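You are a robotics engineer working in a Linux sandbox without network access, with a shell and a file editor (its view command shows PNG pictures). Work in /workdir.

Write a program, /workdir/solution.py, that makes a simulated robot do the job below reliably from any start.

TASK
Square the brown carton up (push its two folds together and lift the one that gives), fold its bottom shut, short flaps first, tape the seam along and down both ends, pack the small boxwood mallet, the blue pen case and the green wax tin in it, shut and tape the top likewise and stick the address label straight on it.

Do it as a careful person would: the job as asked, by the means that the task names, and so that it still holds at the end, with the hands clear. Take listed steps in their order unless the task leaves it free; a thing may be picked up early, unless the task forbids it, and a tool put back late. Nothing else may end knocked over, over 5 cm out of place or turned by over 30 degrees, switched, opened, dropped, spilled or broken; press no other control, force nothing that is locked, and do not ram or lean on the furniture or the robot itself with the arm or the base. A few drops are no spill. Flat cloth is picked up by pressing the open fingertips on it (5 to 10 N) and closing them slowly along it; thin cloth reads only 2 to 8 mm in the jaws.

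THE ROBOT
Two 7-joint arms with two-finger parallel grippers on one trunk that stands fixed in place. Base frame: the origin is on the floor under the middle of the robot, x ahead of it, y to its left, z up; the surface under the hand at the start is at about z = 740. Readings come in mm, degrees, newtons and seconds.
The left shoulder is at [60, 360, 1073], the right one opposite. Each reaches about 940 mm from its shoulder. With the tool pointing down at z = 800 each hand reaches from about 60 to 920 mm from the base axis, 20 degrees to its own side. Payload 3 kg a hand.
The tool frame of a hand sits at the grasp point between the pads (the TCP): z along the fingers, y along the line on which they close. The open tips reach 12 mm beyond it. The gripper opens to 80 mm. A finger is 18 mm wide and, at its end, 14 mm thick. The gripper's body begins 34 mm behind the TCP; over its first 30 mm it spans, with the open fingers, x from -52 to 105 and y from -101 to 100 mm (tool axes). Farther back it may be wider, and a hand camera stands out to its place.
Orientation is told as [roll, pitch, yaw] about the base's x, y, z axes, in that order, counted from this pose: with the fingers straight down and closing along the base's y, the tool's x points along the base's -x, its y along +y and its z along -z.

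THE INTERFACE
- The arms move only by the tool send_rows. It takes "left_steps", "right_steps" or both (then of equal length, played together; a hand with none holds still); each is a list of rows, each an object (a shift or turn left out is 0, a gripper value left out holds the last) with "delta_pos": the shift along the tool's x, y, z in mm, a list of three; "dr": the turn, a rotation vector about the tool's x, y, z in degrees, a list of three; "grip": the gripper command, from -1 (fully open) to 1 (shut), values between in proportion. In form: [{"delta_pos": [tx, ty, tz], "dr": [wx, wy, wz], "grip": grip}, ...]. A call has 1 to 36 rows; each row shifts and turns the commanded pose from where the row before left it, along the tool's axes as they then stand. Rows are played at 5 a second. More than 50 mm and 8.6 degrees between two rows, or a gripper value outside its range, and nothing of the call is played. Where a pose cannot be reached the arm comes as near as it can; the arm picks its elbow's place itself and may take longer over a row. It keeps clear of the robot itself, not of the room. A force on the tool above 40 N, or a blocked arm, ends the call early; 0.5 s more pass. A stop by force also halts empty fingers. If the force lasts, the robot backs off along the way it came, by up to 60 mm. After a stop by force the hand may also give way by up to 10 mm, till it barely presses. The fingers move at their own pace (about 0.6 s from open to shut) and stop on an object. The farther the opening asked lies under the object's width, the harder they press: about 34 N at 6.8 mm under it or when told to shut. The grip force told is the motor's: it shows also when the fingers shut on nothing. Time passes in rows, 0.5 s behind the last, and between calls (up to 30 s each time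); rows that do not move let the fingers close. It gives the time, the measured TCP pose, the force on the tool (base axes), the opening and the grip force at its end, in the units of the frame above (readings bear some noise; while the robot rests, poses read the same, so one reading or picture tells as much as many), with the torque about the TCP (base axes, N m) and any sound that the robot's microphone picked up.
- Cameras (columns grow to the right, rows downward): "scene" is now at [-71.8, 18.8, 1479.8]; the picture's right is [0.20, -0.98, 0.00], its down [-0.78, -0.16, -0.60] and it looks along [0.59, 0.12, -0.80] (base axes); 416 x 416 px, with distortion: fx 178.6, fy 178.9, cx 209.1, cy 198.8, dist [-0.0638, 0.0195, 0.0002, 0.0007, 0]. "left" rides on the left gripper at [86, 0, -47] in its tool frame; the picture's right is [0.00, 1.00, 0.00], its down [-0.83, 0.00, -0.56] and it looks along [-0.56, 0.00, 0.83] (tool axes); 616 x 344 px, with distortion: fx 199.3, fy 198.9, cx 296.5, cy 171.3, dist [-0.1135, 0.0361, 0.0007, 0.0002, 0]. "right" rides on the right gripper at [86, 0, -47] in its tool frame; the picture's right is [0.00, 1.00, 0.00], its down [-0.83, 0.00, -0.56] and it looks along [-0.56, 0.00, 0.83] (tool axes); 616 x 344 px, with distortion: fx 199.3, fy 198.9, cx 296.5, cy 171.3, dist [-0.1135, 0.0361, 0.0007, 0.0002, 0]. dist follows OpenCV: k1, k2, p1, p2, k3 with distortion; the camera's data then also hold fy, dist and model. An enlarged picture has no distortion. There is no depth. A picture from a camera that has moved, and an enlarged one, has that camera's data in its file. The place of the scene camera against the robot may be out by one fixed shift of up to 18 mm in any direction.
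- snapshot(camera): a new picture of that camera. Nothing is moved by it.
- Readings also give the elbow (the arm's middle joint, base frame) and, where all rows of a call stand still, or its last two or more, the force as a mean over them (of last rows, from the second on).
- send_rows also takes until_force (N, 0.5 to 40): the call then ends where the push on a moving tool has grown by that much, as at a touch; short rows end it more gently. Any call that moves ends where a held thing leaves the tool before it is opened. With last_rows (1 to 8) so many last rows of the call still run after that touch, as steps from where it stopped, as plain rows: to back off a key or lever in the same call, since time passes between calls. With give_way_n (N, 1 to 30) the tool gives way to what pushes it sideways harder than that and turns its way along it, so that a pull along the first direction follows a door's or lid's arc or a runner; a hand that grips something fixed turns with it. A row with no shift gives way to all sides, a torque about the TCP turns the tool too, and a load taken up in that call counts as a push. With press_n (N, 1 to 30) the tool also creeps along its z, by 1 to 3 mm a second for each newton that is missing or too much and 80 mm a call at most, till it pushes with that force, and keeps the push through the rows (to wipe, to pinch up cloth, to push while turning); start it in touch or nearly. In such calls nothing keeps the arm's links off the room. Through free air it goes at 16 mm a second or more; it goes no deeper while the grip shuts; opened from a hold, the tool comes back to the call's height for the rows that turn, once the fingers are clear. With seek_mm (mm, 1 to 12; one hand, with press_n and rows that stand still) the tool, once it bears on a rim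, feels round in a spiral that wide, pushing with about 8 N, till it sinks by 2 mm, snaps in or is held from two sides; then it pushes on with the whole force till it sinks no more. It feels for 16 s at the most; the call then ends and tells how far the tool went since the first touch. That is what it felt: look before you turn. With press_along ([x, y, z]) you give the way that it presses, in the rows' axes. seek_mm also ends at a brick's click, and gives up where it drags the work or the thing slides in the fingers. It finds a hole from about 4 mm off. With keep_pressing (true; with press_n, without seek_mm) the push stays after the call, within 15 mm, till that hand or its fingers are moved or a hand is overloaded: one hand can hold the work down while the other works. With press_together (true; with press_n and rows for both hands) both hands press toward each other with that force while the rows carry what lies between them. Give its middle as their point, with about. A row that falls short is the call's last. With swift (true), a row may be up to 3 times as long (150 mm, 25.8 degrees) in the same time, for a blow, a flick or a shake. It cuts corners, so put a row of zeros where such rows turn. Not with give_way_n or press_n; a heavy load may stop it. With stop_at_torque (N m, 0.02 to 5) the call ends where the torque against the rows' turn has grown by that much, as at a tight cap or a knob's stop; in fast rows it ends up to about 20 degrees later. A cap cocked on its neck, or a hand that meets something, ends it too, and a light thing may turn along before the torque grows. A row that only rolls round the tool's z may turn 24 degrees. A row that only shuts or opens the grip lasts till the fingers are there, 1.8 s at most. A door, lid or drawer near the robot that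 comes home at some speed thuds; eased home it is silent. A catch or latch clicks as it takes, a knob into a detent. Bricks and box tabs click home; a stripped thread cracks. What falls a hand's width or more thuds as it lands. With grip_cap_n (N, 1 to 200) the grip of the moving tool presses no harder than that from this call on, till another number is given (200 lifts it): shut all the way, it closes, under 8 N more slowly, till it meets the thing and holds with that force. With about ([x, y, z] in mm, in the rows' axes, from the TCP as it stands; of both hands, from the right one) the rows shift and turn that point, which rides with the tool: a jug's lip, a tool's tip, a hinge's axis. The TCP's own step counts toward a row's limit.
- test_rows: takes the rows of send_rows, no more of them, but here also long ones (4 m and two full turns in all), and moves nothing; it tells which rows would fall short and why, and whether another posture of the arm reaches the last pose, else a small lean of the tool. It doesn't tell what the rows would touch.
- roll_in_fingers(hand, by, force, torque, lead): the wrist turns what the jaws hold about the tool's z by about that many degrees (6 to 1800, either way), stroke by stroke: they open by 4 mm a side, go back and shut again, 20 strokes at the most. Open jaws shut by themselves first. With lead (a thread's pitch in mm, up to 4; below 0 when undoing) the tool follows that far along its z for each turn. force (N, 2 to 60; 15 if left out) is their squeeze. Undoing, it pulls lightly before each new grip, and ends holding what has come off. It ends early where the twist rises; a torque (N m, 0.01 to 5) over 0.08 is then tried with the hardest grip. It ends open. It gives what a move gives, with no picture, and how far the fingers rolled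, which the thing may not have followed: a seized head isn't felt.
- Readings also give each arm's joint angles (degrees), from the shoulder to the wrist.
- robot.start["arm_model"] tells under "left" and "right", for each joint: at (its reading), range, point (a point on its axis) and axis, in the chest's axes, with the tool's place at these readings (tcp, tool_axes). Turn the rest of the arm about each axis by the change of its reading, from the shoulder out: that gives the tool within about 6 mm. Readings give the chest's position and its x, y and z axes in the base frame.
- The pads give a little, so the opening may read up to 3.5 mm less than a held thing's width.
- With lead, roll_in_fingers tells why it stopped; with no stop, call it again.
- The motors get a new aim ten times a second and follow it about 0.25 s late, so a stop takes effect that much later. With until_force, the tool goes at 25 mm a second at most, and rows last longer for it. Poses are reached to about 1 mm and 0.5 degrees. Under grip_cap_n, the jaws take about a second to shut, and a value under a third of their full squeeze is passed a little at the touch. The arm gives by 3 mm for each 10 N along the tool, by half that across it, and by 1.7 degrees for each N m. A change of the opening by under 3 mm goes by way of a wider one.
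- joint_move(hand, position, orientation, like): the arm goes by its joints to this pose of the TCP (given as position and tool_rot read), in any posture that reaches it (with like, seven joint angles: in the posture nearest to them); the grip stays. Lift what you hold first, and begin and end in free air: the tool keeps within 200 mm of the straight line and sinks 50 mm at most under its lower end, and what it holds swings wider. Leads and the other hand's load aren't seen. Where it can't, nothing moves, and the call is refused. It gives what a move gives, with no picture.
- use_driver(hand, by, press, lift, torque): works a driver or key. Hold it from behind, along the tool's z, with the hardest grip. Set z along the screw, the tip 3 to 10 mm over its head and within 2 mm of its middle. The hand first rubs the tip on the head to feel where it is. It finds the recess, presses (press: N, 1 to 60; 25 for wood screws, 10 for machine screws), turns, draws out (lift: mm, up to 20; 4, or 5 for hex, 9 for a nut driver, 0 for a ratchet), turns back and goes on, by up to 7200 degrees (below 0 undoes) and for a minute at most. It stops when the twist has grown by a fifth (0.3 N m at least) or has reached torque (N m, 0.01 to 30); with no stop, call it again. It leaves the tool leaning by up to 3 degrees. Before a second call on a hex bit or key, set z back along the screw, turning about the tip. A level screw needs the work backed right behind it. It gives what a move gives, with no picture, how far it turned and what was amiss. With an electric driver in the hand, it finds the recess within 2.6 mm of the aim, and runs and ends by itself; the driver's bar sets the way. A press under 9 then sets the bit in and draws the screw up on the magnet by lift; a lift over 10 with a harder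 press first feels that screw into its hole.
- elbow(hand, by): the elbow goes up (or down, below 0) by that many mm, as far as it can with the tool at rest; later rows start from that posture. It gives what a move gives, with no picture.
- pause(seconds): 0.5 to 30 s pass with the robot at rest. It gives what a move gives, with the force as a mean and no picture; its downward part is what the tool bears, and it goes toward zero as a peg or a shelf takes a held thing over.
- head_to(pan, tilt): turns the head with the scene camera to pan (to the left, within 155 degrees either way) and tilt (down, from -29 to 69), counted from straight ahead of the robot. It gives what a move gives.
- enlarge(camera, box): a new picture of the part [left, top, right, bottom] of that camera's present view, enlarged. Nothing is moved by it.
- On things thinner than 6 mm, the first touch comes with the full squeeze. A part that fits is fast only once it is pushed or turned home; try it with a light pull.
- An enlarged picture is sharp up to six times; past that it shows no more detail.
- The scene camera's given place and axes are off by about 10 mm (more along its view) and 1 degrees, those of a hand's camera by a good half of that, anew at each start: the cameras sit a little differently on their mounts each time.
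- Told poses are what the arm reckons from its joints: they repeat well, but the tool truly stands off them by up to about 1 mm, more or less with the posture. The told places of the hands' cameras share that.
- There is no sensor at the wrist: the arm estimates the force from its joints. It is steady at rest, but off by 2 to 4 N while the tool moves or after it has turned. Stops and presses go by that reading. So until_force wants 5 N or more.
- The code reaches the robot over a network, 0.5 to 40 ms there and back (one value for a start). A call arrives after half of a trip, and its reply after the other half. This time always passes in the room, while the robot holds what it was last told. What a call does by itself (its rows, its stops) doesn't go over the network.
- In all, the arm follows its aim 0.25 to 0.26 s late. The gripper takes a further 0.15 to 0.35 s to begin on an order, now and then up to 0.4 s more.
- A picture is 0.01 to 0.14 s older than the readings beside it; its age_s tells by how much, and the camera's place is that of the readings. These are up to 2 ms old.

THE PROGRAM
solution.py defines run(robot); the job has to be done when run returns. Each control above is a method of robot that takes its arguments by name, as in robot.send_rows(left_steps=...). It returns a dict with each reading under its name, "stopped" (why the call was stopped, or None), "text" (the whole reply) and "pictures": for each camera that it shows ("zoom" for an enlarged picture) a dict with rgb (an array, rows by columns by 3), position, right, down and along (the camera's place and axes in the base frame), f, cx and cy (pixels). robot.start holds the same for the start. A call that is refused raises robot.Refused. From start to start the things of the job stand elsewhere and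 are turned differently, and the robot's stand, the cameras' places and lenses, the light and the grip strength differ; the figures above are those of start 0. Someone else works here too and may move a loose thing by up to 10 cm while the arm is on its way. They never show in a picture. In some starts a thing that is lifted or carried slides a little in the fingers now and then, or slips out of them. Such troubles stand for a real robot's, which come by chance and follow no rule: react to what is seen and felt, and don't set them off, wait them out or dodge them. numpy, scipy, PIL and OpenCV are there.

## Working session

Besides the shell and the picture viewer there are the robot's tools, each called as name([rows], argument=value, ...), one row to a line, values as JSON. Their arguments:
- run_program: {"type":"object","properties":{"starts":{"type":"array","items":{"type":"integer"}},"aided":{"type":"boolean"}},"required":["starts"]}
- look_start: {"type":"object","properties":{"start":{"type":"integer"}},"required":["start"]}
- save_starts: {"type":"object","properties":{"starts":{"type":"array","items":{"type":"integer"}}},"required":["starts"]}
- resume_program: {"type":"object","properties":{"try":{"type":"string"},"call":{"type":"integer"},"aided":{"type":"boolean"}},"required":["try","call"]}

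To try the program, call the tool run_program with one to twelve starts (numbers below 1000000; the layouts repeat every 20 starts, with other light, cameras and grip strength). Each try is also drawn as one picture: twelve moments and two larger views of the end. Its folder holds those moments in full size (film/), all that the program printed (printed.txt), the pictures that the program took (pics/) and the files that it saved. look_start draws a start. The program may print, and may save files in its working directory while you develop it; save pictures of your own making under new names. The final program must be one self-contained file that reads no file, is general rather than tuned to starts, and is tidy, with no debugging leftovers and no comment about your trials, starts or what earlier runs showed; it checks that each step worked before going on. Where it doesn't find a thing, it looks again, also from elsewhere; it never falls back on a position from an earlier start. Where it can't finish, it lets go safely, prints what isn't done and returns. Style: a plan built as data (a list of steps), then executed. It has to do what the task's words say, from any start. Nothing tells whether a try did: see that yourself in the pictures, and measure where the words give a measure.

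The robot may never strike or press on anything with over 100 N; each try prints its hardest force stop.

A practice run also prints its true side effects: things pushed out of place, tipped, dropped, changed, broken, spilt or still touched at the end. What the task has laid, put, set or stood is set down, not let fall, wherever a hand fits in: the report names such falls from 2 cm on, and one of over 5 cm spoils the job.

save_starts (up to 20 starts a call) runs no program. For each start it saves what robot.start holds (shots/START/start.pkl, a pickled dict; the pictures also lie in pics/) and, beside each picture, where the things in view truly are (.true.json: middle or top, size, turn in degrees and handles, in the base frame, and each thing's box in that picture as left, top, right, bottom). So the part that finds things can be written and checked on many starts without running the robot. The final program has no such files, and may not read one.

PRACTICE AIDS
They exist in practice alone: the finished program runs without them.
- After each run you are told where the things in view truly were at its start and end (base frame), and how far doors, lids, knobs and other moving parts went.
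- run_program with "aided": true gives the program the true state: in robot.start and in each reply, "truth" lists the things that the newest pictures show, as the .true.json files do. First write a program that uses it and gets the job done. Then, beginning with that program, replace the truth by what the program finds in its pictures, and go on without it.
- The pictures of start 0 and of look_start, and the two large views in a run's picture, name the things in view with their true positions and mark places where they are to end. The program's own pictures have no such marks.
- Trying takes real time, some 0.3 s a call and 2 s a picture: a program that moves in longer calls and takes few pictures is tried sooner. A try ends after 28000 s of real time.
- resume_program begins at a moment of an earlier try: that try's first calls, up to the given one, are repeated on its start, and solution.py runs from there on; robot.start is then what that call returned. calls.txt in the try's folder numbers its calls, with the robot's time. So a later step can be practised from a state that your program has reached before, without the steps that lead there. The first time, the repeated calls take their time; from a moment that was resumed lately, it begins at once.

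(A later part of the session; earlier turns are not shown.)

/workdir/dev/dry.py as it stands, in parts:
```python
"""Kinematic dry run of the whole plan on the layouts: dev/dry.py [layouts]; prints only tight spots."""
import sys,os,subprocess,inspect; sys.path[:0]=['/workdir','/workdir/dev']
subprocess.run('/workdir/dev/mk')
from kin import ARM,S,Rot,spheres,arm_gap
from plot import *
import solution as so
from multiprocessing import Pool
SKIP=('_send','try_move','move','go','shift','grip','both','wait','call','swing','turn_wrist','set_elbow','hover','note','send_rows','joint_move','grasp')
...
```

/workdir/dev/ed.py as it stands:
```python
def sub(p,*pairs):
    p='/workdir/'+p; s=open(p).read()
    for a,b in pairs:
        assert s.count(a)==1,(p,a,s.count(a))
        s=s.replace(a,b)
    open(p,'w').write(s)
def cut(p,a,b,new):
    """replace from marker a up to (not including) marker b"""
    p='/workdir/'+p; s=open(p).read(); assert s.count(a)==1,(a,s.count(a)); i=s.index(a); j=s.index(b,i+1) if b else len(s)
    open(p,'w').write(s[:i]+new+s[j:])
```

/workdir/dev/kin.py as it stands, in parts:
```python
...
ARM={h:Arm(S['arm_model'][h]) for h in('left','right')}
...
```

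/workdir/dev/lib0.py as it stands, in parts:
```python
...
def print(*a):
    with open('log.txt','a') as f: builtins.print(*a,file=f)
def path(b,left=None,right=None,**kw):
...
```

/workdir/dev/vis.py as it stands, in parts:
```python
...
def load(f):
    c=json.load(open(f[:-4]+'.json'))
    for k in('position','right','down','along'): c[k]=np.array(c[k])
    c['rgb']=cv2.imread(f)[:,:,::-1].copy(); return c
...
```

```bash
cd /workdir && cat src/d_pack.py src/e_label.py src/f_room.py
```

```text
# ---------------------------------------------------------------- packing

# hold: the hand in the item's Place; turns: turns of that Place that leave the item alike;
# middle: where it balances; laid: the hand in the carton's Place as it lets go. The hand fits in only
# along the carton, so the pen case goes in crosswise with the tin on it, and the mallet beside them.
Item = namedtuple("Item", "width hold turns middle laid")
ITEMS = {
    "pen case": Item(40, Pose(vec(0, 0, 20), tool_axes(X, -23), 66), (0, 180), vec(0, 0, 18),
                     Pose(vec(14, 8, 38), tool_axes(Y, -23))),
    "tin": Item(55, Pose(vec(0, 0, 20), tool_axes(X, -5), 80), range(0, 360, 20), vec(0, 0, 18),
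                Pose(vec(14, -14, 53), tool_axes(Y, -9))),
    "mallet": Item(23, Pose(vec(25, -1.3, 28.2), rot(X, 22) @ tool_axes(X, 6), 44), (0,), vec(-35, 0, 26),
                   Pose(vec(15, 42, 77), rot(X, 20) @ tool_axes(X, -14))),
}


def feel(arms, hand, pose, push, above=4.0, below=10.0):
    """Lowers the hand toward pose step by step till it pushes; returns how far over pose that was."""
    arms.go(hand, pose.plus(above * Z), step=10, dwell=3)
    free = arms.force(hand)[2]
    for height in np.arange(above - 1.5, -below, -1.5):
        arms.go(hand, pose.plus(height * Z), dwell=2)
        if arms.force(hand)[2] - free > push:
            return height
    raise Failed("the fingers meet nothing")


def best_pose(arms, poses, things, room):
    """Of the left hand's poses within reach, the one with most room on the way in; None if there is none."""
    model = arms.model["left"]
    rated = [(min(clearance(hands_at(*(pose.plus(-back * pose.R[:, 2]) for back in (0, 50, 100))), things), 30), pose)
             for pose in poses]
    rated = [(free, model.margin(model.posture(pose, model.least_twist(pose)), [pose]), pose) for free, pose in rated if free >= room]
    rated = [(free + min(margin, 40) / 4, pose) for free, margin, pose in rated if margin > 3]
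    return max(rated, key=lambda entry: entry[0])[1] if rated else None


def best_hold(arms, name, things, room):
    item = ITEMS[name]
    return best_pose(arms, [things[name].moved(yaw=turn)(item.hold) for turn in item.turns], without(things, name), room)


def way_in(arms, hold):
    return [arms.model["left"].within_reach(hold.plus(-back * hold.R[:, 2])) for back in (220, 130, 90, 55)]


def come_to(arms, place, pose):
    hover(arms, 260, left=way_in(arms, pose)[0])
    arms.go("left", way_in(arms, pose))
    place.confirm()


def take(arms, name, place, hold):
    come_to(arms, place, hold)
    arms.go("left", hold, step=10)
    arms.grasp("left", ITEMS[name].width if hold.gap < 80 or name == "tin" else 52)
    peek(arms, "left", "take0 " + name)  # DEV
    arms.go("left", way_in(arms, hold.with_gap(0))[-1], step=8)


def set_down(arms, hold):
    held = hold.with_gap(0)
    arms.go("left", [way_in(arms, held)[-1], held.plus(10 * Z)], step=15)
    arms.go("left", held, step=4)
    arms.grip("left", hold.gap)
    arms.go("left", way_in(arms, hold)[::-1])


def carry(arms, name, place, hold, goal):
    take(arms, name, place, hold)
    set_down(arms, goal(place.inside(hold)))


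def drag(arms, name, place, touch, goal):
    """Presses the fingertips on an item at touch and slides it to goal."""
    come_to(arms, place, touch)
    feel(arms, "left", touch, 9)
    pressed = place.inside(arms.aim["left"])
    arms.go("left", [place.toward(goal, share)(pressed) for share in sweep(0, 1, 0.1)], step=8, turn=3)
    arms.go("left", way_in(arms, arms.aim["left"])[::-1])


def lay_in(arms, name, box):
    item = ITEMS[name]
    laid = box(item.laid)
    hover(arms, 280, left=laid)
    arms.set_elbow("left", 45)
    peek(arms, "left", "take1 " + name)  # DEV
    box.confirm()
    arms.check_hold("left", item.width)
    arms.go("left", laid.plus(90 * Z), step=20)
    arms.go("left", laid.plus(40 * Z), step=10)
    arms.go("left", laid.plus(15 * Z), step=5)
    arms.try_move(laid.plus(box.R @ vec(-7 if name == "mallet" else 0, 0, 0)), step=3, until_force=7)
    arms.grip("left", item.width + 14)
    arms.shift("left", 30 * Z, step=10)
    arms.shift("left", 200 * Z)
    peek(arms, "left", "laid " + name)  # DEV


# ---------------------------------------------------------------- the label

TOP = RIM_UPRIGHT + CARD / 2
LABEL_END, LABEL_SIDE = 57.0, 43.5   # where its far end is laid in the carton's Place: on the left flap


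def pinching_label(x, y, z, grasp, pitch=35, gap=None):
    """One finger over the label and one under it; grasp tells the camera's side and the wrist's lean."""
    side, lean = grasp
    return Pose(vec(x, y, z), rot(Y, pitch - 90) @ tool_axes(side * Y, side * lean), gap)


def take_label(arms, feeder, box):
    """Peels the label off by its free end; returns the grasp."""
    def way(grasp):
        picking = [feeder(pinching_label(x, 0, z, grasp, gap=36)) for x, z in ((-80, 220), (-80, 130), (-80, 84), (-52, 84))]
        laying = box(pinching_label(LABEL_END - 76, LABEL_SIDE, TOP + 130, grasp))
        return picking + [picking[0].toward(laying, share) for share in sweep(0, 1, 0.1)] + [laying.plus(-100 * Z)]

    rated = {(side, lean): arms.model["left"].best_posture(way((side, lean))) for side in (1, -1) for lean in (-30, -15, 15, 30)}
    grasp = max(rated, key=lambda key: rated[key][0])
    above, over, before, pinch = way(grasp)[:4]
    if not arms.swing("left", above, rated[grasp][1]):
        raise Failed("the left hand cannot come at the label")
    arms.go("left", [above, over], step=25)
    feeder.confirm()
    arms.go("left", before, step=20)
    arms.go("left", [pinch] + [pinch.with_gap(gap) for gap in (24, 12, 0)], step=6, dwell=3)
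    arms.go("left", [feeder(pinching_label(x, 0, z, grasp)) for x, z in ((-57, 97), (-57, 120), (-60, 160))], step=6)
    arms.go("left", above.plus(20 * Z).with_gap(0), step=20)
    peek(arms, "left", "label0")  # DEV
    return grasp


def on_label(box, x, z, gap=24, lean=26):
    R = tool_axes(X, lean)
    return box(Pose(vec(LABEL_END + x, LABEL_SIDE, TOP + z) - R @ vec(9, 0, 12), R, gap))


def lay_label(arms, box, grasp):
    """Lays the label from its far end, has the right hand press that end and draws the fingers off."""
    def at(x, z, pitch, gap=None):
        return box(pinching_label(LABEL_END + x, LABEL_SIDE, TOP + z, grasp, pitch, gap))

    arms.go("left", [at(-79, 135, 35), at(-79, 92, 35)], step=25, turn=5, dwell=3)
    peek(arms, "left", "label1")  # DEV
    box.confirm()
    arms.go("left", [at(-80, 77, 35), at(-90, 60, 42), at(-98, 43, 52)], step=4)
    hover(arms, 260, right=on_label(box, 30, 40))
    arms.go("right", [on_label(box, 30, 40), on_label(box, -8, 8)])
    arms.go("right", on_label(box, -8, -4), step=4, dwell=3)
    arms.go("left", at(-98, 43, 52, 14), dwell=3)
    arms.go("left", at(-122, 45, 52), step=3)
    arms.go("left", [at(-140, 70, 52), at(-140, 170, 52)])
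    arms.go("right", on_label(box, -8, 8), step=6)


def press_label(arms, box):
    for gap, places in ((8, sweep(-6, -108, 13)), (44, sweep(-108, -6, 13))):
        arms.go("right", on_label(box, places[0], 8, gap, 10), dwell=2)
        arms.go("right", [on_label(box, x, z, gap, 10) for x in places for z in (6, 1, -4, -4, -4, 6)])


# ---------------------------------------------------------------- choosing where to work

def crowding(points, things):
    """The cost of having the points among the things; items can be moved away, the rest cannot."""
    in_the_way = sum(clearance(points, {name: things[name]}) < 8 for name in ITEMS if name in things)
    return 70 * in_the_way + max(0, 22 - clearance(points, without(things, *ITEMS))) ** 2


def cheapest(options, cost, points, things):
    """The option with the least sum of its own cost and the crowding of its points."""
    best, least = None, np.inf
    for option in sorted(options, key=cost):
        if cost(option) >= least:
            break
        total = cost(option) + crowding(points(option), things)
        if total < least:
            best, least = option, total
    if best is None or clearance(points(best), without(things, *ITEMS)) < -5:
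        raise Failed("there is no room for the carton")
    return best


def apart(a, b):
    return np.linalg.norm(a.p - b.p) + 2 * abs(wrap(a.yaw - b.yaw))


def along(way, points):
    return np.vstack([place.at(points) for place in way])


def best_way(points, start, goal, things):
    """Places from start to goal for a thing with those points, by a detour where that keeps it clear."""
    def way(by):
        return [start.toward(by, share) for share in sweep(0, 0.8, 0.2)] + [by.toward(goal, share) for share in sweep(0, 1, 0.2)]

    middle = start.toward(goal, 0.5)
    detours = [Place(middle.x + x, middle.y + y, start.toward(goal, share).yaw)
               for x in range(-60, 61, 20) for y in range(-60, 61, 20) for share in (0, 0.5, 1)]
    return way(cheapest(detours, lambda by: apart(by, middle) / 2, lambda by: along(way(by)[1:], points), things))


Spots = namedtuple("Spots", "flat lying work needed")


def choose_spots(arms, things):
    """Where the carton is to be opened, squared and packed, and the points that this work needs free."""
    start, edge, things = things["flat carton"], things["table"].x, without(things, "flat carton")
    rim, wall = RIM_UPRIGHT, HALF_LENGTH + 2 * ROLLER_RADIUS

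    packing = np.vstack([STANDING, lattice((-122, 122), (-175, 175), (88, 88), 20), lattice((-190, 190), (-30, 30), (40, 40), 20),
                         hands_at(on_short_flap(1, rim, 0, 18), holding_gun(wall, rim - 45, 80).with_gap(22),
                                  *(squeezing(hand, 106, 30, False, 25) for hand in HANDS))])
    near_wall = holding_gun(-wall, rim - 47, 41)
    spots = [Place(x, y, yaw) for x in range(470, 640, 10) for y in range(-140, 110, 10) for yaw in (0, 8) if x > edge + 145]
    work = cheapest([spot for spot in spots if arms.model["right"].span(spot(near_wall)) > 272],
                    lambda spot: apart(spot, Place(550, -10)), lambda spot: spot.at(packing), things)

    squaring = np.vstack([lattice((-137, 137), (-40, LEFT_FOLD + 15), (5, 5), 20),
                          vec(0, LEFT_FOLD + 10, 0) + lattice((-137, 137), (0, 0), (0, 170)) @ rot(X, OVERBEND - 90),
                          vec(TUBE / 2, 0, 0) + lattice((0, 0), (-40, LEFT_FOLD + 20), (0, 175)) @ rot(Y, -45),
                          hands_at(*(at_left_fold(angle) for angle in (40, 56, 64, 72)), at_left_fold(94, 8))])
    lying = cheapest([Place(x, y) for x in range(380, 640, 10) for y in range(-280, 20, 10) if x > edge + 120],
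                     lambda spot: apart(spot, Place(490, work.y - 95)) / 2, lambda spot: spot.at(squaring), things)

    opening = np.vstack([FLAT, hands_at(*(at_fold(hand, 2.2, 12) for hand in HANDS))])
    spots = [lying.moved(x, y, yaw) for x in range(-120, 121, 20) for y in range(-30, 171, 10) for yaw in range(-20, 21, 10)]
    holds = {hand: at_fold(hand, 2.2) for hand in HANDS}
    flat = cheapest([spot for spot in spots if spot.x > edge + 120 and min(arms.model[hand].span(spot(holds[hand])) for hand in HANDS) > 318],
                    lambda spot: apart(spot, lying) / 2, lambda spot: spot.at(opening), things)

    needed = [work.at(packing), lying.at(squaring), flat.at(opening), along(best_way(FLAT, start, flat, things)[1:], FLAT),
              along(best_way(STANDING, stood_up(lying), work, things), STANDING)]
    choose_spots.parts=needed  # DEV
    return Spots(flat, lying, work, np.vstack(needed))


def is_ready(arms, name, things, spots, room=7):
    """Whether an item is out of the carton's way and can be seen and taken when its turn comes."""
    then = {**without(things, "flat carton", *list(ITEMS)[:list(ITEMS).index(name)]), "open carton": spots.work}
    points = outline(name, things[name])
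    sight = np.vstack([points + share * (HEAD - points) for share in (0, 0.1, 0.2)])
    return (min(clearance(sight, without(then, *ITEMS)), clearance(spots.needed, {name: things[name]})) > room
            and best_hold(arms, name, then, room) is not None)


def plan_shift(arms, name, things, spots):
    """How to bring an item to the nearest place where it is ready: carry or drag, the hand's pose and that place."""
    item, place, others = ITEMS[name], things[name], without(things, name)
    holds = [Pose(item.middle, rot(X, roll) @ tool_axes(X, lean), 66 if name == "pen case" else 80)
             for roll, lean in ((0, 0), (0, -20), (12, -12))]
    touches = [] if name == "mallet" else [Pose(vec(0, 0, 36), tool_axes(Y), 80 if name == "pen case" else 4)]
    moves = [(x, y, turn) for x in range(-260, 261, 20) for y in range(-260, 261, 20)
             for turn in ((0,) if name == "tin" else range(-30, 31, 15))]
    goals = [place.moved(*move) for move in sorted(moves, key=lambda move: np.linalg.norm(move * vec(1, 1.5, 3)))]
    ready = [other for other in ITEMS if other in others and is_ready(arms, other, things, spots)]
    least = min(4, clearance(outline(name, place), others) - 1)
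    for skill, poses, lift in ((carry, holds, 35), (drag, touches, 0)):
        pose = best_pose(arms, [place.moved(yaw=turn)(pose) for pose in poses for turn in item.turns], others, 5)
        for goal in goals if pose else ():
            points, way = outline(name, goal), [place.toward(goal, share) for share in sweep(0.2, 1, 0.2)]
            if (points[:, 0].min() > things["table"].x + 25 and clearance(points, others) > 15
                    and all(clearance(np.vstack([outline(name, at), hand_points(at(place.inside(pose)))]) + lift * Z, others) > least
                            for at in way)
                    and is_ready(arms, name, {**things, name: goal}, spots, 16)
                    and all(is_ready(arms, other, {**things, name: goal}, spots) for other in ready)
                    and best_pose(arms, [goal(place.inside(pose))], others, 5)):
                return skill, pose, goal
    raise Failed(f"there is no room to take the {name}")
```

```bash
cd /workdir && cat src/g_job.py dev/dbg.py dev/mk dev/plot.py
```

```text
# ---------------------------------------------------------------- the job

def carton_look(rim, long_angle, short_angle):
    """The standing carton with its upper flaps folded inward by those angles."""
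    def flap(out, half, across, height, angle):
        return np.array([half * out + height * Z + way * np.cross(Z, out) + reach * (Z * cos(angle) - out * sin(angle))
                         for way in (-across, across) for reach in (0, FLAP)])

    parts = [cuboid((-124, 124), (-89, 89), (0, rim + 1.5))]
    for side in (1, -1):
        parts += [flap(side * Y, 88, 120, rim, long_angle), flap(side * X, 123, 85, rim - SHORT_DROP, short_angle)]
    return Look("taped card", 180, (0, 0, rim), parts)


def tube_look(angle):
    return Look("taped card", 180, tube_corners(angle).mean(axis=0), [tube_corners(angle)])


# How far the long and the short flaps on top stand folded inward.
OPEN, SPREAD, SHORTS_IN, FOLDED, TAPED = STATES = (0, 0), (-50, 0), (-50, 66), (45, 87), (90, 90)


class Job:
    """What is known of the table, and the steps of the work."""

    def __init__(self, robot):
        self.arms, self.things, self.wary = Arms(robot), {}, True

    def sighting(self, place, look, camera="scene"):
        return Sighting(place, look, self.wary and self.eyes[camera])

    def look_around(self):
        park(self.arms)
        self.eye = Eye(self.arms)
        self.eyes = {"scene": self.eye, **{hand: HandEye(self.arms, hand) for hand in HANDS}}
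        calibrate(self.arms, self.eye)
        park(self.arms)
        view = self.eye.overview()
        self.things = {**survey(view, LOOKS, {}), "table": table_corner(view)}
        for name in LOOKS:
            self.locate(name)

    def locate(self, name, camera="scene"):
        place, share = self.eye.follow(LOOKS[name], self.things[name]) if name in self.things else (None, 0)
        if share < 0.6:
            place = self.search(name)
        seen(self.arms, name, place, share, self.things.get(name, place))  # DEV
        self.things[name] = place
        return self.sighting(place, LOOKS[name], camera)

    def search(self, name):
        for view in self.views():
            found = survey(view, [name], without(self.things, name))
            if found:
                return found[name]
        raise Failed(f"the {name} is nowhere to be seen")

    def views(self):
        park(self.arms)
        yield self.eye.overview()
        for x, y in ((480, 300), (680, 250)):
            hover(self.arms, 330, **{hand: Pose(vec(x, SIDE[hand] * y, TABLE + 330), tool_axes(-X, 10), 80) for hand in HANDS})
            yield from (self.eyes[hand].look() for hand in HANDS)

    def find_box(self, rim, *states):
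        """Finds the standing carton; its upper flaps have to be in one of the states."""
        view = self.eye.look(self.box.at(np.vstack(carton_look(rim, *SPREAD).parts)), 50)
        fits = {state: view.find(carton_look(rim, *state), self.box) for state in STATES}
        self.state = max(fits, key=lambda state: fits[state][1])
        log('  states', *['%.2f' % f[1] for f in fits.values()], self.state, 'WRONG' * (self.state not in states))  # DEV
        self.state = max(states, key=lambda state: fits[state][1])  # DEV
        box, share = fits[self.state]
        seen(self.arms, 'box', box, share, self.box)  # DEV
        if share < 0.5 or self.state not in states:
            raise Failed("the carton does not look as it should")
        self.box = self.sighting(box, carton_look(rim, *self.state))
        return self.box

    def make_ready(self, name):
        for _ in range(3):
            place = self.locate(name, "left")
            if is_ready(self.arms, name, self.things, self.spots):
                return place
            skill, pose, goal = plan_shift(self.arms, name, self.things, self.spots)
            log('  shift', name, skill.__name__, place, goal)  # DEV
            skill(self.arms, name, place, pose, goal)
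            self.things[name] = goal
            park(self.arms, ["left"])
        raise Failed(f"the {name} stays in the way")

    def make_room(self):
        self.spots = choose_spots(self.arms, self.things)
        log('  spots', *self.spots[:3])  # DEV
        for name in reversed(ITEMS):
            self.make_ready(name)

    def slide_carton(self):
        for _ in range(3):
            flat = self.locate("flat carton")
            if apart(flat, self.spots.flat) < 10:
                break
            slide_flat(self.arms, flat, best_way(FLAT, flat, self.spots.flat, without(self.things, "flat carton")))
            self.things["flat carton"] = self.spots.flat
            park(self.arms)

    def find_tube(self):
        view = self.eye.look(self.spots.lying.at(tube_corners(90)))
        guess = view.find(tube_look(92), self.spots.lying.moved(y=10))[0]
        (x, y, yaw, angle), share = view.fit_outline("taped card", lambda v: [Place(*v[:3]).at(tube_corners(v[3]))], (guess.x, guess.y, guess.yaw, 92))
        log('  tube', Place(x, y, yaw), round(angle), round(share, 2))  # DEV
        return self.sighting(Place(x, y, yaw), tube_look(angle)), angle

    def square_up(self):
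        angle = open_flat(self.arms, self.locate("flat carton"), 2.2, self.spots.lying)
        del self.things["flat carton"]
        overbend(self.arms, self.spots.lying, angle)
        park(self.arms)

    def stand_carton_up(self):
        lying, angle = self.find_tube()
        stand_up(self.arms, lying, angle, best_way(STANDING, stood_up(lying), self.spots.work, self.things))
        self.box = self.spots.work
        park(self.arms)

    def spread(self, rim):
        spread_long_flaps(self.arms, self.find_box(rim, OPEN, SPREAD), rim)
        park(self.arms)

    def fold_shorts(self, rim):
        fold_short_flaps(self.arms, self.find_box(rim, SPREAD, SHORTS_IN), rim)
        park(self.arms)

    def fold_longs(self, rim):
        fold_long_flaps(self.arms, self.find_box(rim, SHORTS_IN), rim)
        park(self.arms)

    def tape(self, rim):
        box, gun = self.find_box(rim, FOLDED), self.locate("gun", "right")
        take_gun(self.arms, gun)
        run_tape(self.arms, box, rim)
        put_gun_back(self.arms, gun)
        park(self.arms)
        self.find_box(rim, TAPED)
        self.locate("gun")

    def turn_upright(self):
        turn_over(self.arms, self.find_box(RIM_UPSIDE_DOWN, TAPED), self.spots.work)
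        self.box = self.spots.work
        park(self.arms)

    def pack(self, name):
        box, place = self.find_box(RIM_UPRIGHT, SPREAD), self.locate(name, "left")
        if best_hold(self.arms, name, {**self.things, "open carton": box}, 2) is None:
            place = self.make_ready(name)
        hold = best_hold(self.arms, name, {**self.things, "open carton": box}, -5)
        take(self.arms, name, place, hold)
        self.arms.go("left", way_in(self.arms, hold.with_gap(0))[::-1], step=25)
        lay_in(self.arms, name, box)
        del self.things[name]
        park(self.arms, ["left"])

    def label(self):
        box = self.find_box(RIM_UPRIGHT, TAPED)
        grasp = take_label(self.arms, self.locate("feeder", "left"), box)
        lay_label(self.arms, box, grasp)
        park(self.arms, ["left"])
        press_label(self.arms, box)
        park(self.arms)
        self.find_box(RIM_UPRIGHT, TAPED)

    def let_go(self):
        self.arms.try_move(*(self.arms.aim[hand].with_gap(min(80, self.arms.gap(hand) + 20)) for hand in HANDS), dwell=3)
        self.arms.try_move(*(self.arms.aim[hand].plus(60 * Z) for hand in HANDS), step=10)
        park(self.arms)


PLAN = [
    ("find the things", Job.look_around),
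    ("make room", Job.make_room),
    ("slide the flat carton to where there is room", Job.slide_carton),
    ("square the carton up", Job.square_up),
    ("stand the carton on its top", Job.stand_carton_up),
    ("spread the long bottom flaps", Job.spread, RIM_UPSIDE_DOWN),
    ("fold the short bottom flaps", Job.fold_shorts, RIM_UPSIDE_DOWN),
    ("fold the long bottom flaps", Job.fold_longs, RIM_UPSIDE_DOWN),
    ("tape the bottom", Job.tape, RIM_UPSIDE_DOWN),
    ("turn the carton upright", Job.turn_upright),
    ("spread the long top flaps", Job.spread, RIM_UPRIGHT),
    *((f"pack the {name}", Job.pack, name) for name in ITEMS),
    ("fold the short top flaps", Job.fold_shorts, RIM_UPRIGHT),
    ("fold the long top flaps", Job.fold_longs, RIM_UPRIGHT),
    ("tape the top", Job.tape, RIM_UPRIGHT),
    ("stick the label on", Job.label),
]


def attempt(job, title, step, arguments):
    for tries_left in (2, 1, 0):
        job.wary = tries_left > 0
        try:
            step(job, *arguments)
            return True
        except (Failed, job.arms.robot.Refused) as trouble:
            failed(job, title, trouble)  # DEV
            print(f"Trouble in '{title}': {trouble}")
            job.let_go()
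    return False


def run(robot):
    job = Job(robot)
    for number, (title, step, *arguments) in enumerate(PLAN):
        log('==', title)  # DEV
        if not attempt(job, title, step, arguments):
            print("Not done: " + "; ".join(title for title, *_ in PLAN[number:]))
            return


# ======== DEV ONLY
import builtins, json
def log(*a):
    with open('log.txt','a') as f: builtins.print(*a,file=f)
_call=Arms.call
def T(arms): return {t['name'].replace('brown carton ',''):t for t in arms.now.get('truth',[])}
def I(v): return str(np.round(v).astype(int).tolist()).replace(' ','')
def call(self,name,**k):
    import inspect
    r=_call(self,name,**k); self.n=getattr(self,'n',0)+1
    with open('replies.jsonl','a') as f: f.write(json.dumps({'call':name,**{k:v for k,v in r.items() if k not in('pictures','text')},'tail':r['text'].split('head pan, tilt')[-1]},default=str)+'\n')
    if name in('snapshot','enlarge'): return r
    fn=[f.function for f in inspect.stack(0)[1:] if f.function not in('_send','try_move','move','go','shift','grip','both','wait','call')][0]
    l=self.now; t=T(self); s=f"{self.n} {fn[:12]} t{l['clock']:.0f}"
    for h in HANDS:
        if h+'_steps' in k or k.get('hand')==h: s+=f" {h[0]}{I(l[h+'_position'])} F{I(l[h+'_wrist_force'])} g{l[h+'_finger_gap']:.0f}"
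        elif np.linalg.norm(l[h+'_wrist_force'])>6: s+=f" {h[0]}F{I(l[h+'_wrist_force'])}"
        q=np.array(l[h+'_joint angles']); m=self.model[h]
        if (h+'_steps' in k and np.minimum(q-m.range[:,0],m.range[:,1]-q).min()<4) or k.get('hand')==h: s+=' q'+I(q)
    old=getattr(self,'seen',{}); new={}
    if 'brown carton' in t: c=t['brown carton']; new['C']=f"{I(c['centre'])}y{c['yaw']:.0f}t{c['tilt']:.0f}"
    for n in sorted(t):
        if 'now' in t[n] and n not in('back wall','right wall'): new[''.join(w[0] for w in n.split()[:2])]=f":{t[n]['now']:.0f}"
    for h in HANDS:
        held=getattr(self,'held',{}); self.held=held
        if l[h+'_finger_force']>5:
            c=[(np.linalg.norm(t[n]['centre']-self.pose(h).p),n) for n,_ in NAMES.values() if n in t]
            if c and min(c)[0]<75:
                n=min(c)[1]; v=(t[n]['centre']-self.pose(h).p)@self.pose(h).R
                if h not in held or np.linalg.norm(v-held[h])>2.5: s+=f" {'IN' if h not in held else 'SLID'}{I(v)}"; held[h]=v
        else: held.pop(h,None)
    s+=''.join(f' {a}{b}' for a,b in new.items() if old.get(a)!=b); self.seen={**old,**new}
    tail=[x for x in r['text'].split('head pan, tilt')[-1].split('\n')[1:] if not x.startswith('stops so far')]
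    log(s,' / '.join(tail)[:200])
    return r
Arms.call=call
_init=Arms.__init__
def init(self,robot):
    if 'arm_model' not in robot.start: robot.start['arm_model']=ARM_MODEL
    _init(self,robot)
Arms.__init__=init
def truth(arms,cam='scene'): arms.call('snapshot',camera=cam); return T(arms)
def true_box(arms):
    t=truth(arms); c=t['brown carton']; yaw=wrap(c['yaw'],180)
    if 'inside' in t: return Place(*t['inside']['top'][:2],yaw)
    p=Place(*c['centre'][:2],c['yaw']).moved(y=-86.6 if c['centre'][2]<830 else 86.6); return Place(p.x,p.y,yaw)
def _proj(c,P):
    P=np.atleast_2d(P)-c['position']; x=P@c['right']/(P@c['along']); y=P@c['down']/(P@c['along'])
    if 'dist' in c:
        k1,k2,p1,p2,k3=c['dist']; r2=x*x+y*y; g=1+k1*r2+k2*r2*r2
        x,y=x*g,y*g
    return np.c_[c['cx']+c['f']*x,c['cy']+c.get('fy',c['f'])*y]
def szoom(arms,P,half=45):
    if not hasattr(arms,'sc'): arms.sc=arms.call('snapshot',camera='scene')['pictures']['scene']
    x,y=_proj(arms.sc,vec(*P))[0]
    return arms.call('enlarge',camera='scene',box=[int(x-half),int(y-half),int(x+half),int(y+half)])
def true_things(arms,cam='scene'):
    t=truth(arms,cam); out={}
    for k,n,d in(('pen case','blue pen case',0),('tin','green wax tin',0),('mallet','small boxwood mallet',90),('feeder','address label',90),('gun','blue tape gun',0)):
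        if n in t: out[k]=Place(*t[n]['centre'][:2],t[n]['yaw']+d)
    return out
def show(arms,cam='scene'):
    t=truth(arms,cam)
    log('   ',*[f"{n.split()[-1]}{I(v['centre'])}y{v['yaw']:.0f}t{v['tilt']:.0f}" for n,v in t.items() if 'tilt' in v])
def cam_pose(target,along,dist,down):
    a=unit(along); r=unit(np.cross(down,a)); d=np.cross(a,r)
    R=Rotation.from_matrix(np.c_[r,d,a]@np.c_[vec(0,1,0),vec(-.829,0,-.559),vec(-.559,0,.829)].T).as_matrix()
    return Pose(vec(*target)-a*dist-R@vec(86,0,-47),R)
def hzoom(arms,h,k=2,at=(300,172)):
    w,hh=308/k,172/k
    return arms.call('enlarge',camera=h,box=[int(at[0]-w),int(at[1]-hh),int(at[0]+w),int(at[1]+hh)])
import pickle
_look=Eye.look
def look(self,*a,**k):
    import inspect
    v=_look(self,*a,**k)
    with open('views.pkl','ab') as f: pickle.dump(dict(tag=getattr(self,'tag',None),fn=[x.function for x in inspect.stack(0)[1:5]],picture=v.picture,error=self.error,truth=T(self.arms),hands={h:tuple(self.arms.pose(h))[:2]+(self.arms.gap(h),) for h in HANDS},n=self.arms.n),f)
    return v
Eye.look=look
NAMES={'pen case':('blue pen case',0),'tin':('green wax tin',0),'mallet':('small boxwood mallet',90),'feeder':('address label',90),'gun':('blue tape gun',0)}
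def places(t):
    o={k:Place(*t[n]['centre'][:2],t[n]['yaw']+d) for k,(n,d) in NAMES.items() if n in t}
    if 'inside' in t: o['flat carton']=Place(*t['inside']['top'][:2],t['inside']['yaw']+90).moved(45,-85)
    if 'leaflet' in t: o['leaflet']=Place(*t['leaflet']['centre'][:2],t['leaflet']['yaw']+90).moved(-96.5)
    return o
Place.__repr__=lambda p:f"({p.x:.0f},{p.y:.0f},{p.yaw:.0f})"
def diff(p,q): return f"[{p.x-q.x:.1f},{p.y-q.y:.1f},{wrap(p.yaw-q.yaw,180):.1f}]"
def seen(arms,name,place,share,old):
    t=T(arms); P=places(t)
    if name=='box':
        P={}
        if 'brown carton' in t:
            c=t['brown carton']; P['box']=Place(*c['centre'][:2],c['yaw']).moved(y=-86.6 if c['centre'][2]<830 else 86.6)
    log('  seen',name,place,'%.2f'%share,'moved',diff(place,old),'err',diff(place,P[name]) if name in P else '?')

def peek(arms,cam,tag,view=None):
    pic=view.picture if view else arms.picture(cam)
    with open('hand.pkl','ab') as f: pickle.dump(dict(tag=tag,cam=cam,picture=pic,truth=T(arms),hands={h:tuple(arms.pose(h))[:2]+(arms.gap(h),) for h in HANDS},n=arms.n,eye=EYES.get(cam)),f)
    if tag.startswith('laid'): log('   ',*[f"{n.split()[-1]}{I(v['centre'])}y{v['yaw']:.0f}t{v['tilt']:.0f}" for n,v in T(arms).items() if n in('brown carton','blue pen case','green wax tin','small boxwood mallet')])
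EYES={}
_hi=HandEye.__init__; _hl=HandEye.look
def hi(self,arms,hand): _hi(self,arms,hand); EYES[hand]=(self.shift,self.table_colour)
def hl(self,*a): v=_hl(self); peek(self.arms,self.hand,'look',v); return v
HandEye.__init__=hi; HandEye.look=hl
class Halt(Exception): pass
GO_ON=('no longer where','fingers hold')
def failed(job,title,e):
    import traceback; log('FAIL',title,repr(e)[:200],[f'{f.name}:{f.lineno}' for f in traceback.extract_tb(e.__traceback__)[1:] if f.name not in('move','go','both')])
    if GO_ON and not any(k in str(e) for k in GO_ON): raise Halt
_attempt=attempt
def attempt(job,*a):
    state={k:v for k,v in vars(job).items() if k not in('arms','eye','eyes')}
    def plain(v):
        if isinstance(v,Place): return ('P',v.x,v.y,v.yaw)
        if isinstance(v,Spots): return ('S',*map(plain,v))
        if isinstance(v,dict): return {k:plain(x) for k,x in v.items()}
        return v
    if hasattr(job,'eye'):
        with open('state.pkl','ab') as f: pickle.dump(dict(n=job.arms.n,title=a[0],state=plain(state),error=job.eye.error,colour=job.eye.table_colour,eyes=EYES),f)
    return _attempt(job,*a)
_run=run
def run(robot):
    try: _run(robot)
    except Halt: pass
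    except Exception as e:
        import traceback; log('FAIL crash',repr(e)[:200],[f'{f.name}:{f.lineno}' for f in traceback.extract_tb(e.__traceback__)[1:]])
#!/bin/bash
cd /workdir
if [ -n "$1" ]; then
cat src/*.py > solution.py
python3 -c "
import pickle;print('ARM_MODEL=',pickle.load(open('shots/0/start.pkl','rb'))['arm_model'])" >> solution.py
cat dev/dbg.py >> solution.py; cat "$@" >> solution.py
else cat src/*.py | grep -v '# DEV$' > solution.py; fi
python3 -m py_compile solution.py
import sys,json; sys.path[:0]=['/workdir','/workdir/dev']
from solution import *
Place.__repr__=lambda p:f"({p.x:.0f},{p.y:.0f},{p.yaw:.0f})"
LAY=[{k:Place(*v) for k,v in t.items()} for t in json.load(open('/workdir/dev/things.json'))]
S=.36
def px(P): P=np.atleast_2d(P); return np.c_[(600-P[:,1])*S,(1000-P[:,0])*S].round().astype(np.int32)
COL={'pen case':(200,60,0),'tin':(0,150,0),'mallet':(0,190,220),'feeder':(0,0,0),'gun':(255,120,0),'leaflet':(150,150,150),'flat carton':(70,120,180),'open carton':(0,0,255)}
def draw(im,name,p,col=None,fill=False):
    for x,y,a,b,r,h in SHAPES[name][:1 if name=='leaflet' else 9]:
        pts=[(x+sx*(a-r)+r*cos(t),y+sy*(b-r)+r*sin(t),0) for k,(sx,sy) in enumerate(((1,1),(-1,1),(-1,-1),(1,-1))) for t in range(90*k,90*k+91,30)]
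        cv2.polylines(im,[px(p.at(pts))],True,col or COL[name],1,cv2.LINE_AA)
def canvas(i,th):
    im=np.full((int(830*S),int(1180*S),3),255,np.uint8)
    for x in range(200,1001,100): cv2.line(im,*px([(x,600),(x,-600)]).tolist(),(235,235,235)); cv2.putText(im,str(x//100),px((x,598))[0].tolist(),0,.35,(0,0,0))
    for y in range(-500,501,100): cv2.line(im,*px([(100,y),(1000,y)]).tolist(),(235,235,235) if y else (200,200,200))
    t=th['table']; cv2.polylines(im,[px([(1000,t.y),(t.x,t.y),(t.x,-700)])],False,(0,0,0))
    for n,p in th.items():
        if n in COL: draw(im,n,p)
    cv2.putText(im,str(i),(390,20),0,.6,(0,0,255),2); cv2.rectangle(im,(0,0),im.shape[1::-1],(0,0,0))
    return im
def save(ims,cols=4):
    ims=ims+[ims[0]*0]*(-len(ims)%cols); cv2.imwrite('/workdir/view/a.png',np.vstack([np.hstack(ims[i:i+cols]) for i in range(0,len(ims),cols)]))
if __name__=='__main__':
    ims=[]
    for i,th in enumerate(LAY):
        im=canvas(i,th); draw(im,'open carton',Place(545,-10)); ims.append(im)
    save(ims)
```

```bash
cd /workdir && python3 - <<'E'
import sys; sys.path.insert(0,'dev')
from ed import *
sub('dev/dry.py',("from kin import ARM,S,Rot,spheres,arm_gap\nfrom plot import *\n","from plot import *\nfrom kin import ARM,S,Rot,spheres,arm_gap\n"))
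E
time OMP_NUM_THREADS=1 python3 dev/dry.py 0 6 2>&1 | tail -20
```

```text
/workdir/solution.py:201: UserWarning: Gimbal lock detected. Setting third angle to zero since it is not possible to uniquely determine all angles.
  reply = getattr(self.robot, name)(**arguments)
/workdir/solution.py:201: UserWarning: Gimbal lock detected. Setting third angle to zero since it is not possible to uniquely determine all angles.
  reply = getattr(self.robot, name)(**arguments)
0 (450,-70,20) (470,-150,0) (540,-20,0) 508s FAIL fold the short top flaps the left elbow has no room | sliflacar/slide_flat gap=7@10 | sliflacar/feel gap=7@2 | tapbot/run_tape rJ4=3@35 | pacpencas/come_to ltable=6@1 lHtable=3@1 | pacpencas/pack ltable=6@6 lHtable=3@6 | pacpencas/lay_in ltable=6@3j lHtable=-13@3j
6 (470,-110,0) (490,-140,0) (550,-10,8) 710s | stilabon/lay_label gap=-29@13 | stilabon/park gap=-41@6
real	0m23.265s
user	0m40.341s
sys	0m0.158s
```

```bash
cd /workdir && time OMP_NUM_THREADS=1 python3 -W ignore dev/dry.py 2>&1 | cut -c1-700; cat dev/kin.py | sed -n 1,71p
```

```text
0 (450,-70,20) (470,-150,0) (540,-20,0) 508s FAIL fold the short top flaps the left elbow has no room | sliflacar/slide_flat gap=7@10 | sliflacar/feel gap=7@2 | tapbot/run_tape rJ4=3@35 | pacpencas/come_to ltable=6@1 lHtable=3@1 | pacpencas/pack ltable=6@6 lHtable=3@6 | pacpencas/lay_in ltable=6@3j lHtable=-13@3j
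1 (550,-160,0) (550,-170,0) (570,-10,0) 723s | stilabon/lay_label gap=-30@13 | stilabon/park gap=-34@6
2 (360,10,0) (440,-110,0) (510,30,8) 720s | makroo/take lJ4=0@2 | makroo/set_down lJ4=2@2 | makroo/come_to lJ7=2@1 | makroo/park lJ7=2@6 | sliflacar/feel gap=9@5 | sliflacar/slide_flat gap=4@10 | pacmal/lay_in elbow=0@3 | stilabon/lay_label gap=-20@13 | stilabon/park gap=-27@6
3 (420,-110,-10) (480,-170,0) (550,-40,0) 2s FAIL make room there is no room to take the tin
4 (550,-110,0) (550,-110,0) (570,-10,0) 691s | stilabon/lay_label gap=-25@13 | stilabon/park gap=-29@6
5 (470,-90,0) (490,-120,0) (550,-10,0) 692s | stilabon/lay_label gap=-21@13 | stilabon/park gap=-26@6
6 (470,-110,0) (490,-140,0) (550,-10,8) 710s | stilabon/lay_label gap=-29@13 | stilabon/park gap=-41@6
7 (410,-20,-10) (450,-100,0) (500,20,8) 705s | sliflacar/slide_flat gap=2@10 | tapbot/run_tape rJ4=2@35 | pacmal/lay_in elbow=3@3 | taptop/run_tape rJ4=2@35 | stilabon/lay_label gap=-17@13 | stilabon/park gap=-28@6
8 (360,-10,0) (400,-120,0) (470,60,0) 748s | makroo/set_down lJ4=0@2 | sliflacar/slide_flat gap=-9@10 | sliflacar/feel gap=-9@5 | pacpencas/come_to ltable=14@2 lHtable=0@2 | pacpencas/pack ltable=14@6 lHtable=0@6 | pacpencas/lay_in ltable=14@3j lHtable=-5@3j | pacmal/pack elbow=1@6 | pacmal/lay_in elbow=-3@3 | stilabon/take_label lJ5=-7@15j elbow=-231@12 lmiss=-67@14 ltable=-64@12 | stilabon/lay_label elbow=-80@5 gap=-14@13 | stilabon/park gap=-33@6j
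9 (550,-120,0) (550,-130,0) (570,-10,0) 712s | makroo/drag lHfeeder=5@5 | stilabon/lay_label gap=-27@13 | stilabon/park gap=-32@6
10 (550,-130,-20) (550,-130,0) (570,-10,0) 697s | stilabon/lay_label gap=-32@13 | stilabon/park gap=-39@6
11 (340,-80,10) (420,-110,0) (470,60,8) 727s | tapbot/run_tape rJ4=3@35 | sprlontop/park elbow=4@6 | pacpencas/take lHfeeder=5@2 | stilabon/lay_label gap=-19@13 | stilabon/park gap=-40@6
12 (450,-40,-20) (490,-150,0) (550,-10,0) 712s | stilabon/lay_label gap=-20@13 | stilabon/park gap=-25@6
13 (450,-70,20) (470,-160,0) (540,-20,0) 427s FAIL pack the tin the left elbow has no room | makroo/set_down ltable=9@3 | sliflacar/slide_flat gap=7@10 | sliflacar/feel gap=6@2 | tapbot/run_tape rJ4=3@35 | pacpencas/come_to lJ7=2@1 | pacpencas/lay_in lJ7=1@3 | pactin/come_to ltable=11@2
14 (550,-100,-20) (550,-140,0) (570,-10,0) 709s | stilabon/lay_label gap=-25@13 | stilabon/park gap=-30@6
15 (420,-50,-10) (400,-90,0) (480,50,0) 703s | taptop/run_tape rHleaflet=1@8 | stilabon/lay_label gap=-11@13 | stilabon/park gap=-22@6
16 (450,-130,-20) (450,-160,0) (540,-30,0) 230s FAIL fold the short bottom flaps the left elbow has no room
17 (340,-70,10) (400,-170,0) (530,-10,0) 702s | tapbot/run_tape rJ4=2@35 | taptop/run_tape rleaflet=9@8 rHleaflet=-1@8 rJ4=2@35 | stilabon/lay_label gap=-22@13 | stilabon/park gap=-28@6
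18 (450,-60,-20) (490,-110,0) (540,-10,0) 684s | sliflacar/slide_flat gap=13@10 | stilabon/lay_label gap=-16@13 | stilabon/park gap=-20@6
19 (450,-150,-20) (470,-200,0) (560,-60,0) 184s FAIL fold the short bottom flaps the left elbow has no room
import numpy as np, pickle
from scipy.spatial.transform import Rotation as Rot
def rodr(a,t):
    K=np.array([[0,-a[2],a[1]],[a[2],0,-a[0]],[-a[1],a[0],0]]); return np.eye(3)+np.sin(t)*K+(1-np.cos(t))*K@K
def logR(R):
    v=np.array([R[2,1]-R[1,2],R[0,2]-R[2,0],R[1,0]-R[0,1]])/2; s=np.linalg.norm(v); c=(np.trace(R)-1)/2
    return v*np.arctan2(s,c)/s if s>1e-9 else v
class Arm:
    def __init__(s,m,chest=(0,0,1073)):
        s.at=np.array(m['at']); s.rng=np.array(m['range']); s.pt=np.array(m['point'])+chest
        s.ax=np.array(m['axis']); s.ax/=np.linalg.norm(s.ax,axis=1)[:,None]
        s.tcp=np.array(m['tcp'])+chest; s.R=Rot.from_matrix(np.array(m['tool_axes']).T).as_matrix()
    def fk(s,q):
        R=np.eye(3); t=np.zeros(3); P=[];A=[]
        for i in range(7):
            P.append(R@s.pt[i]+t); A.append(R@s.ax[i])
            r=rodr(s.ax[i],np.radians(q[i]-s.at[i])); t=t+R@(s.pt[i]-r@s.pt[i]); R=R@r
        return R@s.tcp+t,R@s.R,np.array(P),np.array(A)
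    def jac(s,q):
        p,R,P,A=s.fk(q); return p,R,np.vstack([np.cross(A,p-P).T/1000,A.T])
    def ik(s,q,p,R,it=30,bias=None):
        q=np.array(q,float)
        for i in range(it):
            p0,R0,J=s.jac(q); e=np.r_[(p-p0)/1000,logR(R@R0.T)]
            if np.abs(e).max()<1e-4: break
            free=np.ones(7)
            for k in range(3):
                Jf=J*free; d=np.degrees(Jf.T@np.linalg.solve(Jf@Jf.T+1e-5*np.eye(6),e))
                d*=min(1,8/max(np.abs(d).max(),1e-9))
                bad=((q+d<s.rng[:,0])|(q+d>s.rng[:,1]))&(free>0)
                if not bad.any(): break
                free[bad]=0
            q=np.clip(q+d,s.rng[:,0],s.rng[:,1])
        return q,np.linalg.norm(e[:3])*1000+np.degrees(np.linalg.norm(e[3:]))
    def line(s,q,p,R,n=None):
        p0,R0,_,_=s.fk(q); w=logR(R@R0.T); n=n or int(max(np.linalg.norm(p-p0)/20,np.degrees(np.linalg.norm(w))/4))+1
        for i in range(1,n+1): q,e=s.ik(q,p0+(p-p0)*i/n,Rot.from_rotvec(w*i/n).as_matrix()@R0)
        return q,e
    def margin(s,q): return np.minimum(q-s.rng[:,0],s.rng[:,1]-q)
S=pickle.load(open('/workdir/shots/0/start.pkl','rb'))
ARM={h:Arm(S['arm_model'][h]) for h in('left','right')}
def ikfix(A,p,R,j3=0):
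    sy=A.pt[0][1]
    az=-np.degrees(np.arctan2(p[1]-sy,p[0]-60)); q=np.array([az,0,j3,130,0,60,0.]); p0,R0,_,_=A.fk(q); w=logR(R@R0.T)
    for i in range(1,41):
        f=min(1,i/30); pt=p0+(p-p0)*f; Rt=Rot.from_rotvec(w*f).as_matrix()@R0
        pc,Rc,J=A.jac(q); J[:,2]=0; e=np.r_[(pt-pc)/1000,logR(Rt@Rc.T)]
        q+=np.degrees(J.T@np.linalg.solve(J@J.T+1e-5*np.eye(6),e))
    return q
def manifold(A,q,step=6,n=45):
    p,R,_,_=A.fk(q); out=[]
    for sg in(1,-1):
        c=q.copy(); prev=None; L=[]
        for i in range(n):
            _,_,J=A.jac(c); v=np.linalg.svd(J)[2][-1]
            v=v*sg if prev is None else v*np.sign(v@prev)
            prev=v; c=c+v*step
            for k in range(2):
                pc,Rc,J=A.jac(c); c=c+np.degrees(np.linalg.pinv(J)@np.r_[(p-pc)/1000,logR(R@Rc.T)])
            L.append(c)
        out=L[::-1]+[q] if sg==1 else out+L
    return out
def spheres(h,q):
    p,R,P,A=ARM[h].fk(np.array(q,float)); w=P[5]; L=lambda a,b,r:[(*(a+(b-a)*t),r) for t in np.linspace(0,1,2+int(np.linalg.norm(b-a)/20))]
    A[4]*=np.sign(A[4]@(P[3]-w))
    return np.array(L(P[1],P[2],60)+L(P[3]+A[3]*70,P[3]-A[3]*70,60)+L(w+A[4]*384,w+A[4]*220,58)+L(w+A[4]*220+SG[h]*A[5]*30,w+SG[h]*A[5]*80,45)+L(w,w+SG[h]*A[5]*80,50)+L(w,P[6]-R[:,2]*107,50)
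        +L(p-R[:,2]*110,p-R[:,2]*240,48)+L(p+R@[0,-75,-64],p+R@[0,75,-64],30)+L(p+R@[92,0,-66],p+R@[40,0,-90],25))
def arm_gap(ql,qr):
    a,b=spheres('left',ql),spheres('right',qr)
    return (np.linalg.norm(a[:,None,:3]-b[:,:3],axis=-1)-a[:,3:]-b[:,3]).min()
SG={'left':-1,'right':1}
real	4m1.669s
user	7m48.033s
sys	0m0.424s
```

```bash
cd /workdir && V="fold the short b" OMP_NUM_THREADS=1 python3 -W ignore dev/dry.py 16 2>&1 | cut -c1-300;  V="pack the tin" OMP_NUM_THREADS=1 python3 -W ignore dev/dry.py 13 2>&1 | cut -c1-200; V="stick" OMP_NUM_THREADS=1 python3 -W ignore dev/dry.py 5 2>&1 | cut -c1-200; python3 -c "
import pickle;m=pickle.load(open('shots/0/start.pkl','rb'))['arm_model'];print(m['left']['range'],m['right']['range']);print(m['left']['point'],m['left']['axis'])"
```

```text
fold the short bottom flaps/fold_short_flaps+6j left [7 -36 -4 145 -3 71 73]
fold the short bottom flaps/fold_short_flaps+6j right [16 -37 -13 145 -8 71 -152]
fold the short bottom flaps/fold_short_flaps+6 l[416 308 1111] [10 -37 -1 148 -2 67 72] r[450 -314 1111] [19 -30 -11 142 -6 68 -151] 396
fold the short bottom flaps/fold_short_flaps+6 l[412 266 1103] [14 -37 2 149 -2 63 70] r[480 -279 1103] [22 -23 -10 137 -4 65 -151] 338
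fold the short bottom flaps/fold_short_flaps+6 l[385 -30 1042] [27 -11 27 139 -20 39 68] r[691 -30 1042] [30 31 -3 78 2 70 -153] 62
fold the short bottom flaps/fold_short_flaps+6j left [54 -10 0 138 -27 41 73]
fold the short bottom flaps/fold_short_flaps+8 l[464 -30 924] [49 10 -5 133 -36 25 77] r[614 -30 924] [29 33 -0 91 8 69 -155] 42
fold the short bottom flaps/fold_short_flaps+10 l[421 -30 1036] [51 -6 -1 135 -27 39 70] r[657 -30 1039] [29 30 -2 80 4 77 -154] 54
fold the short bottom flaps/park+6 l[421 54 1055] [48 -17 -5 142 -21 45 73] r[604 -101 1057] [28 13 -4 103 4 70 -152] 90
fold the short bottom flaps/park+6j left [44 -17 0 143 -20 45 72]
16 (450,-130,-20) (450,-160,0) (540,-30,0) 230s FAIL fold the short bottom flaps the left elbow has no room
pack the tin/come_to+1j left [-23 -38 21 145 14 72 55]
pack the tin/come_to+1 l[347 466 1000] [-32 -39 11 164 13 57 49] 382
pack the tin/come_to+2 l[369 463 850] [-31 -7 14 168 16 22 48] 494
pack the tin/come_to+2j left [-36 -7 20 167 18 23 46]
13 (450,-70,20) (470,-160,0) (540,-20,0) 427s FAIL pack the tin the left elbow has no room | makroo/set_down ltable=9@3 | sliflacar/slide_flat gap=7@10 | sliflacar/feel gap=6@2 | tapbot/run_tape rJ4=3
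5 (470,-90,0) (490,-120,0) (550,-10,0) 692s | stilabon/lay_label gap=-21@13 | stilabon/park gap=-26@6
[[-164.0, 164.0], [-99.0, 99.0], [-164.0, 164.0], [6.0, 174.0], [-164.0, 164.0], [-33.0, 179.0], [-209.0, 119.0]] [[-164.0, 164.0], [-99.0, 99.0], [-164.0, 164.0], [6.0, 174.0], [-164.0, 164.0], [-33.0, 179.0], [-209.0, 119.0]]
[[60.0, 360.0, 0.0], [60.0, 360.0, 0.0], [-123.3, 372.9, 257.0], [-56.8, 364.1, 305.0], [322.7, 324.9, 211.8], [322.7, 324.9, 211.8], [409.9, 316.4, 104.4]] [[0.0, 0.0, -1.0], [0.0701, 0.9975, 0.0], [0.5802, -0.0407, -0.8134], [0.1099, 0.9935, 0.0286], [-0.8958, 0.0865, 0.436], [0.0962, 0.9954, 0.0002], [0.0039, -0.0005, 1.0]]
```

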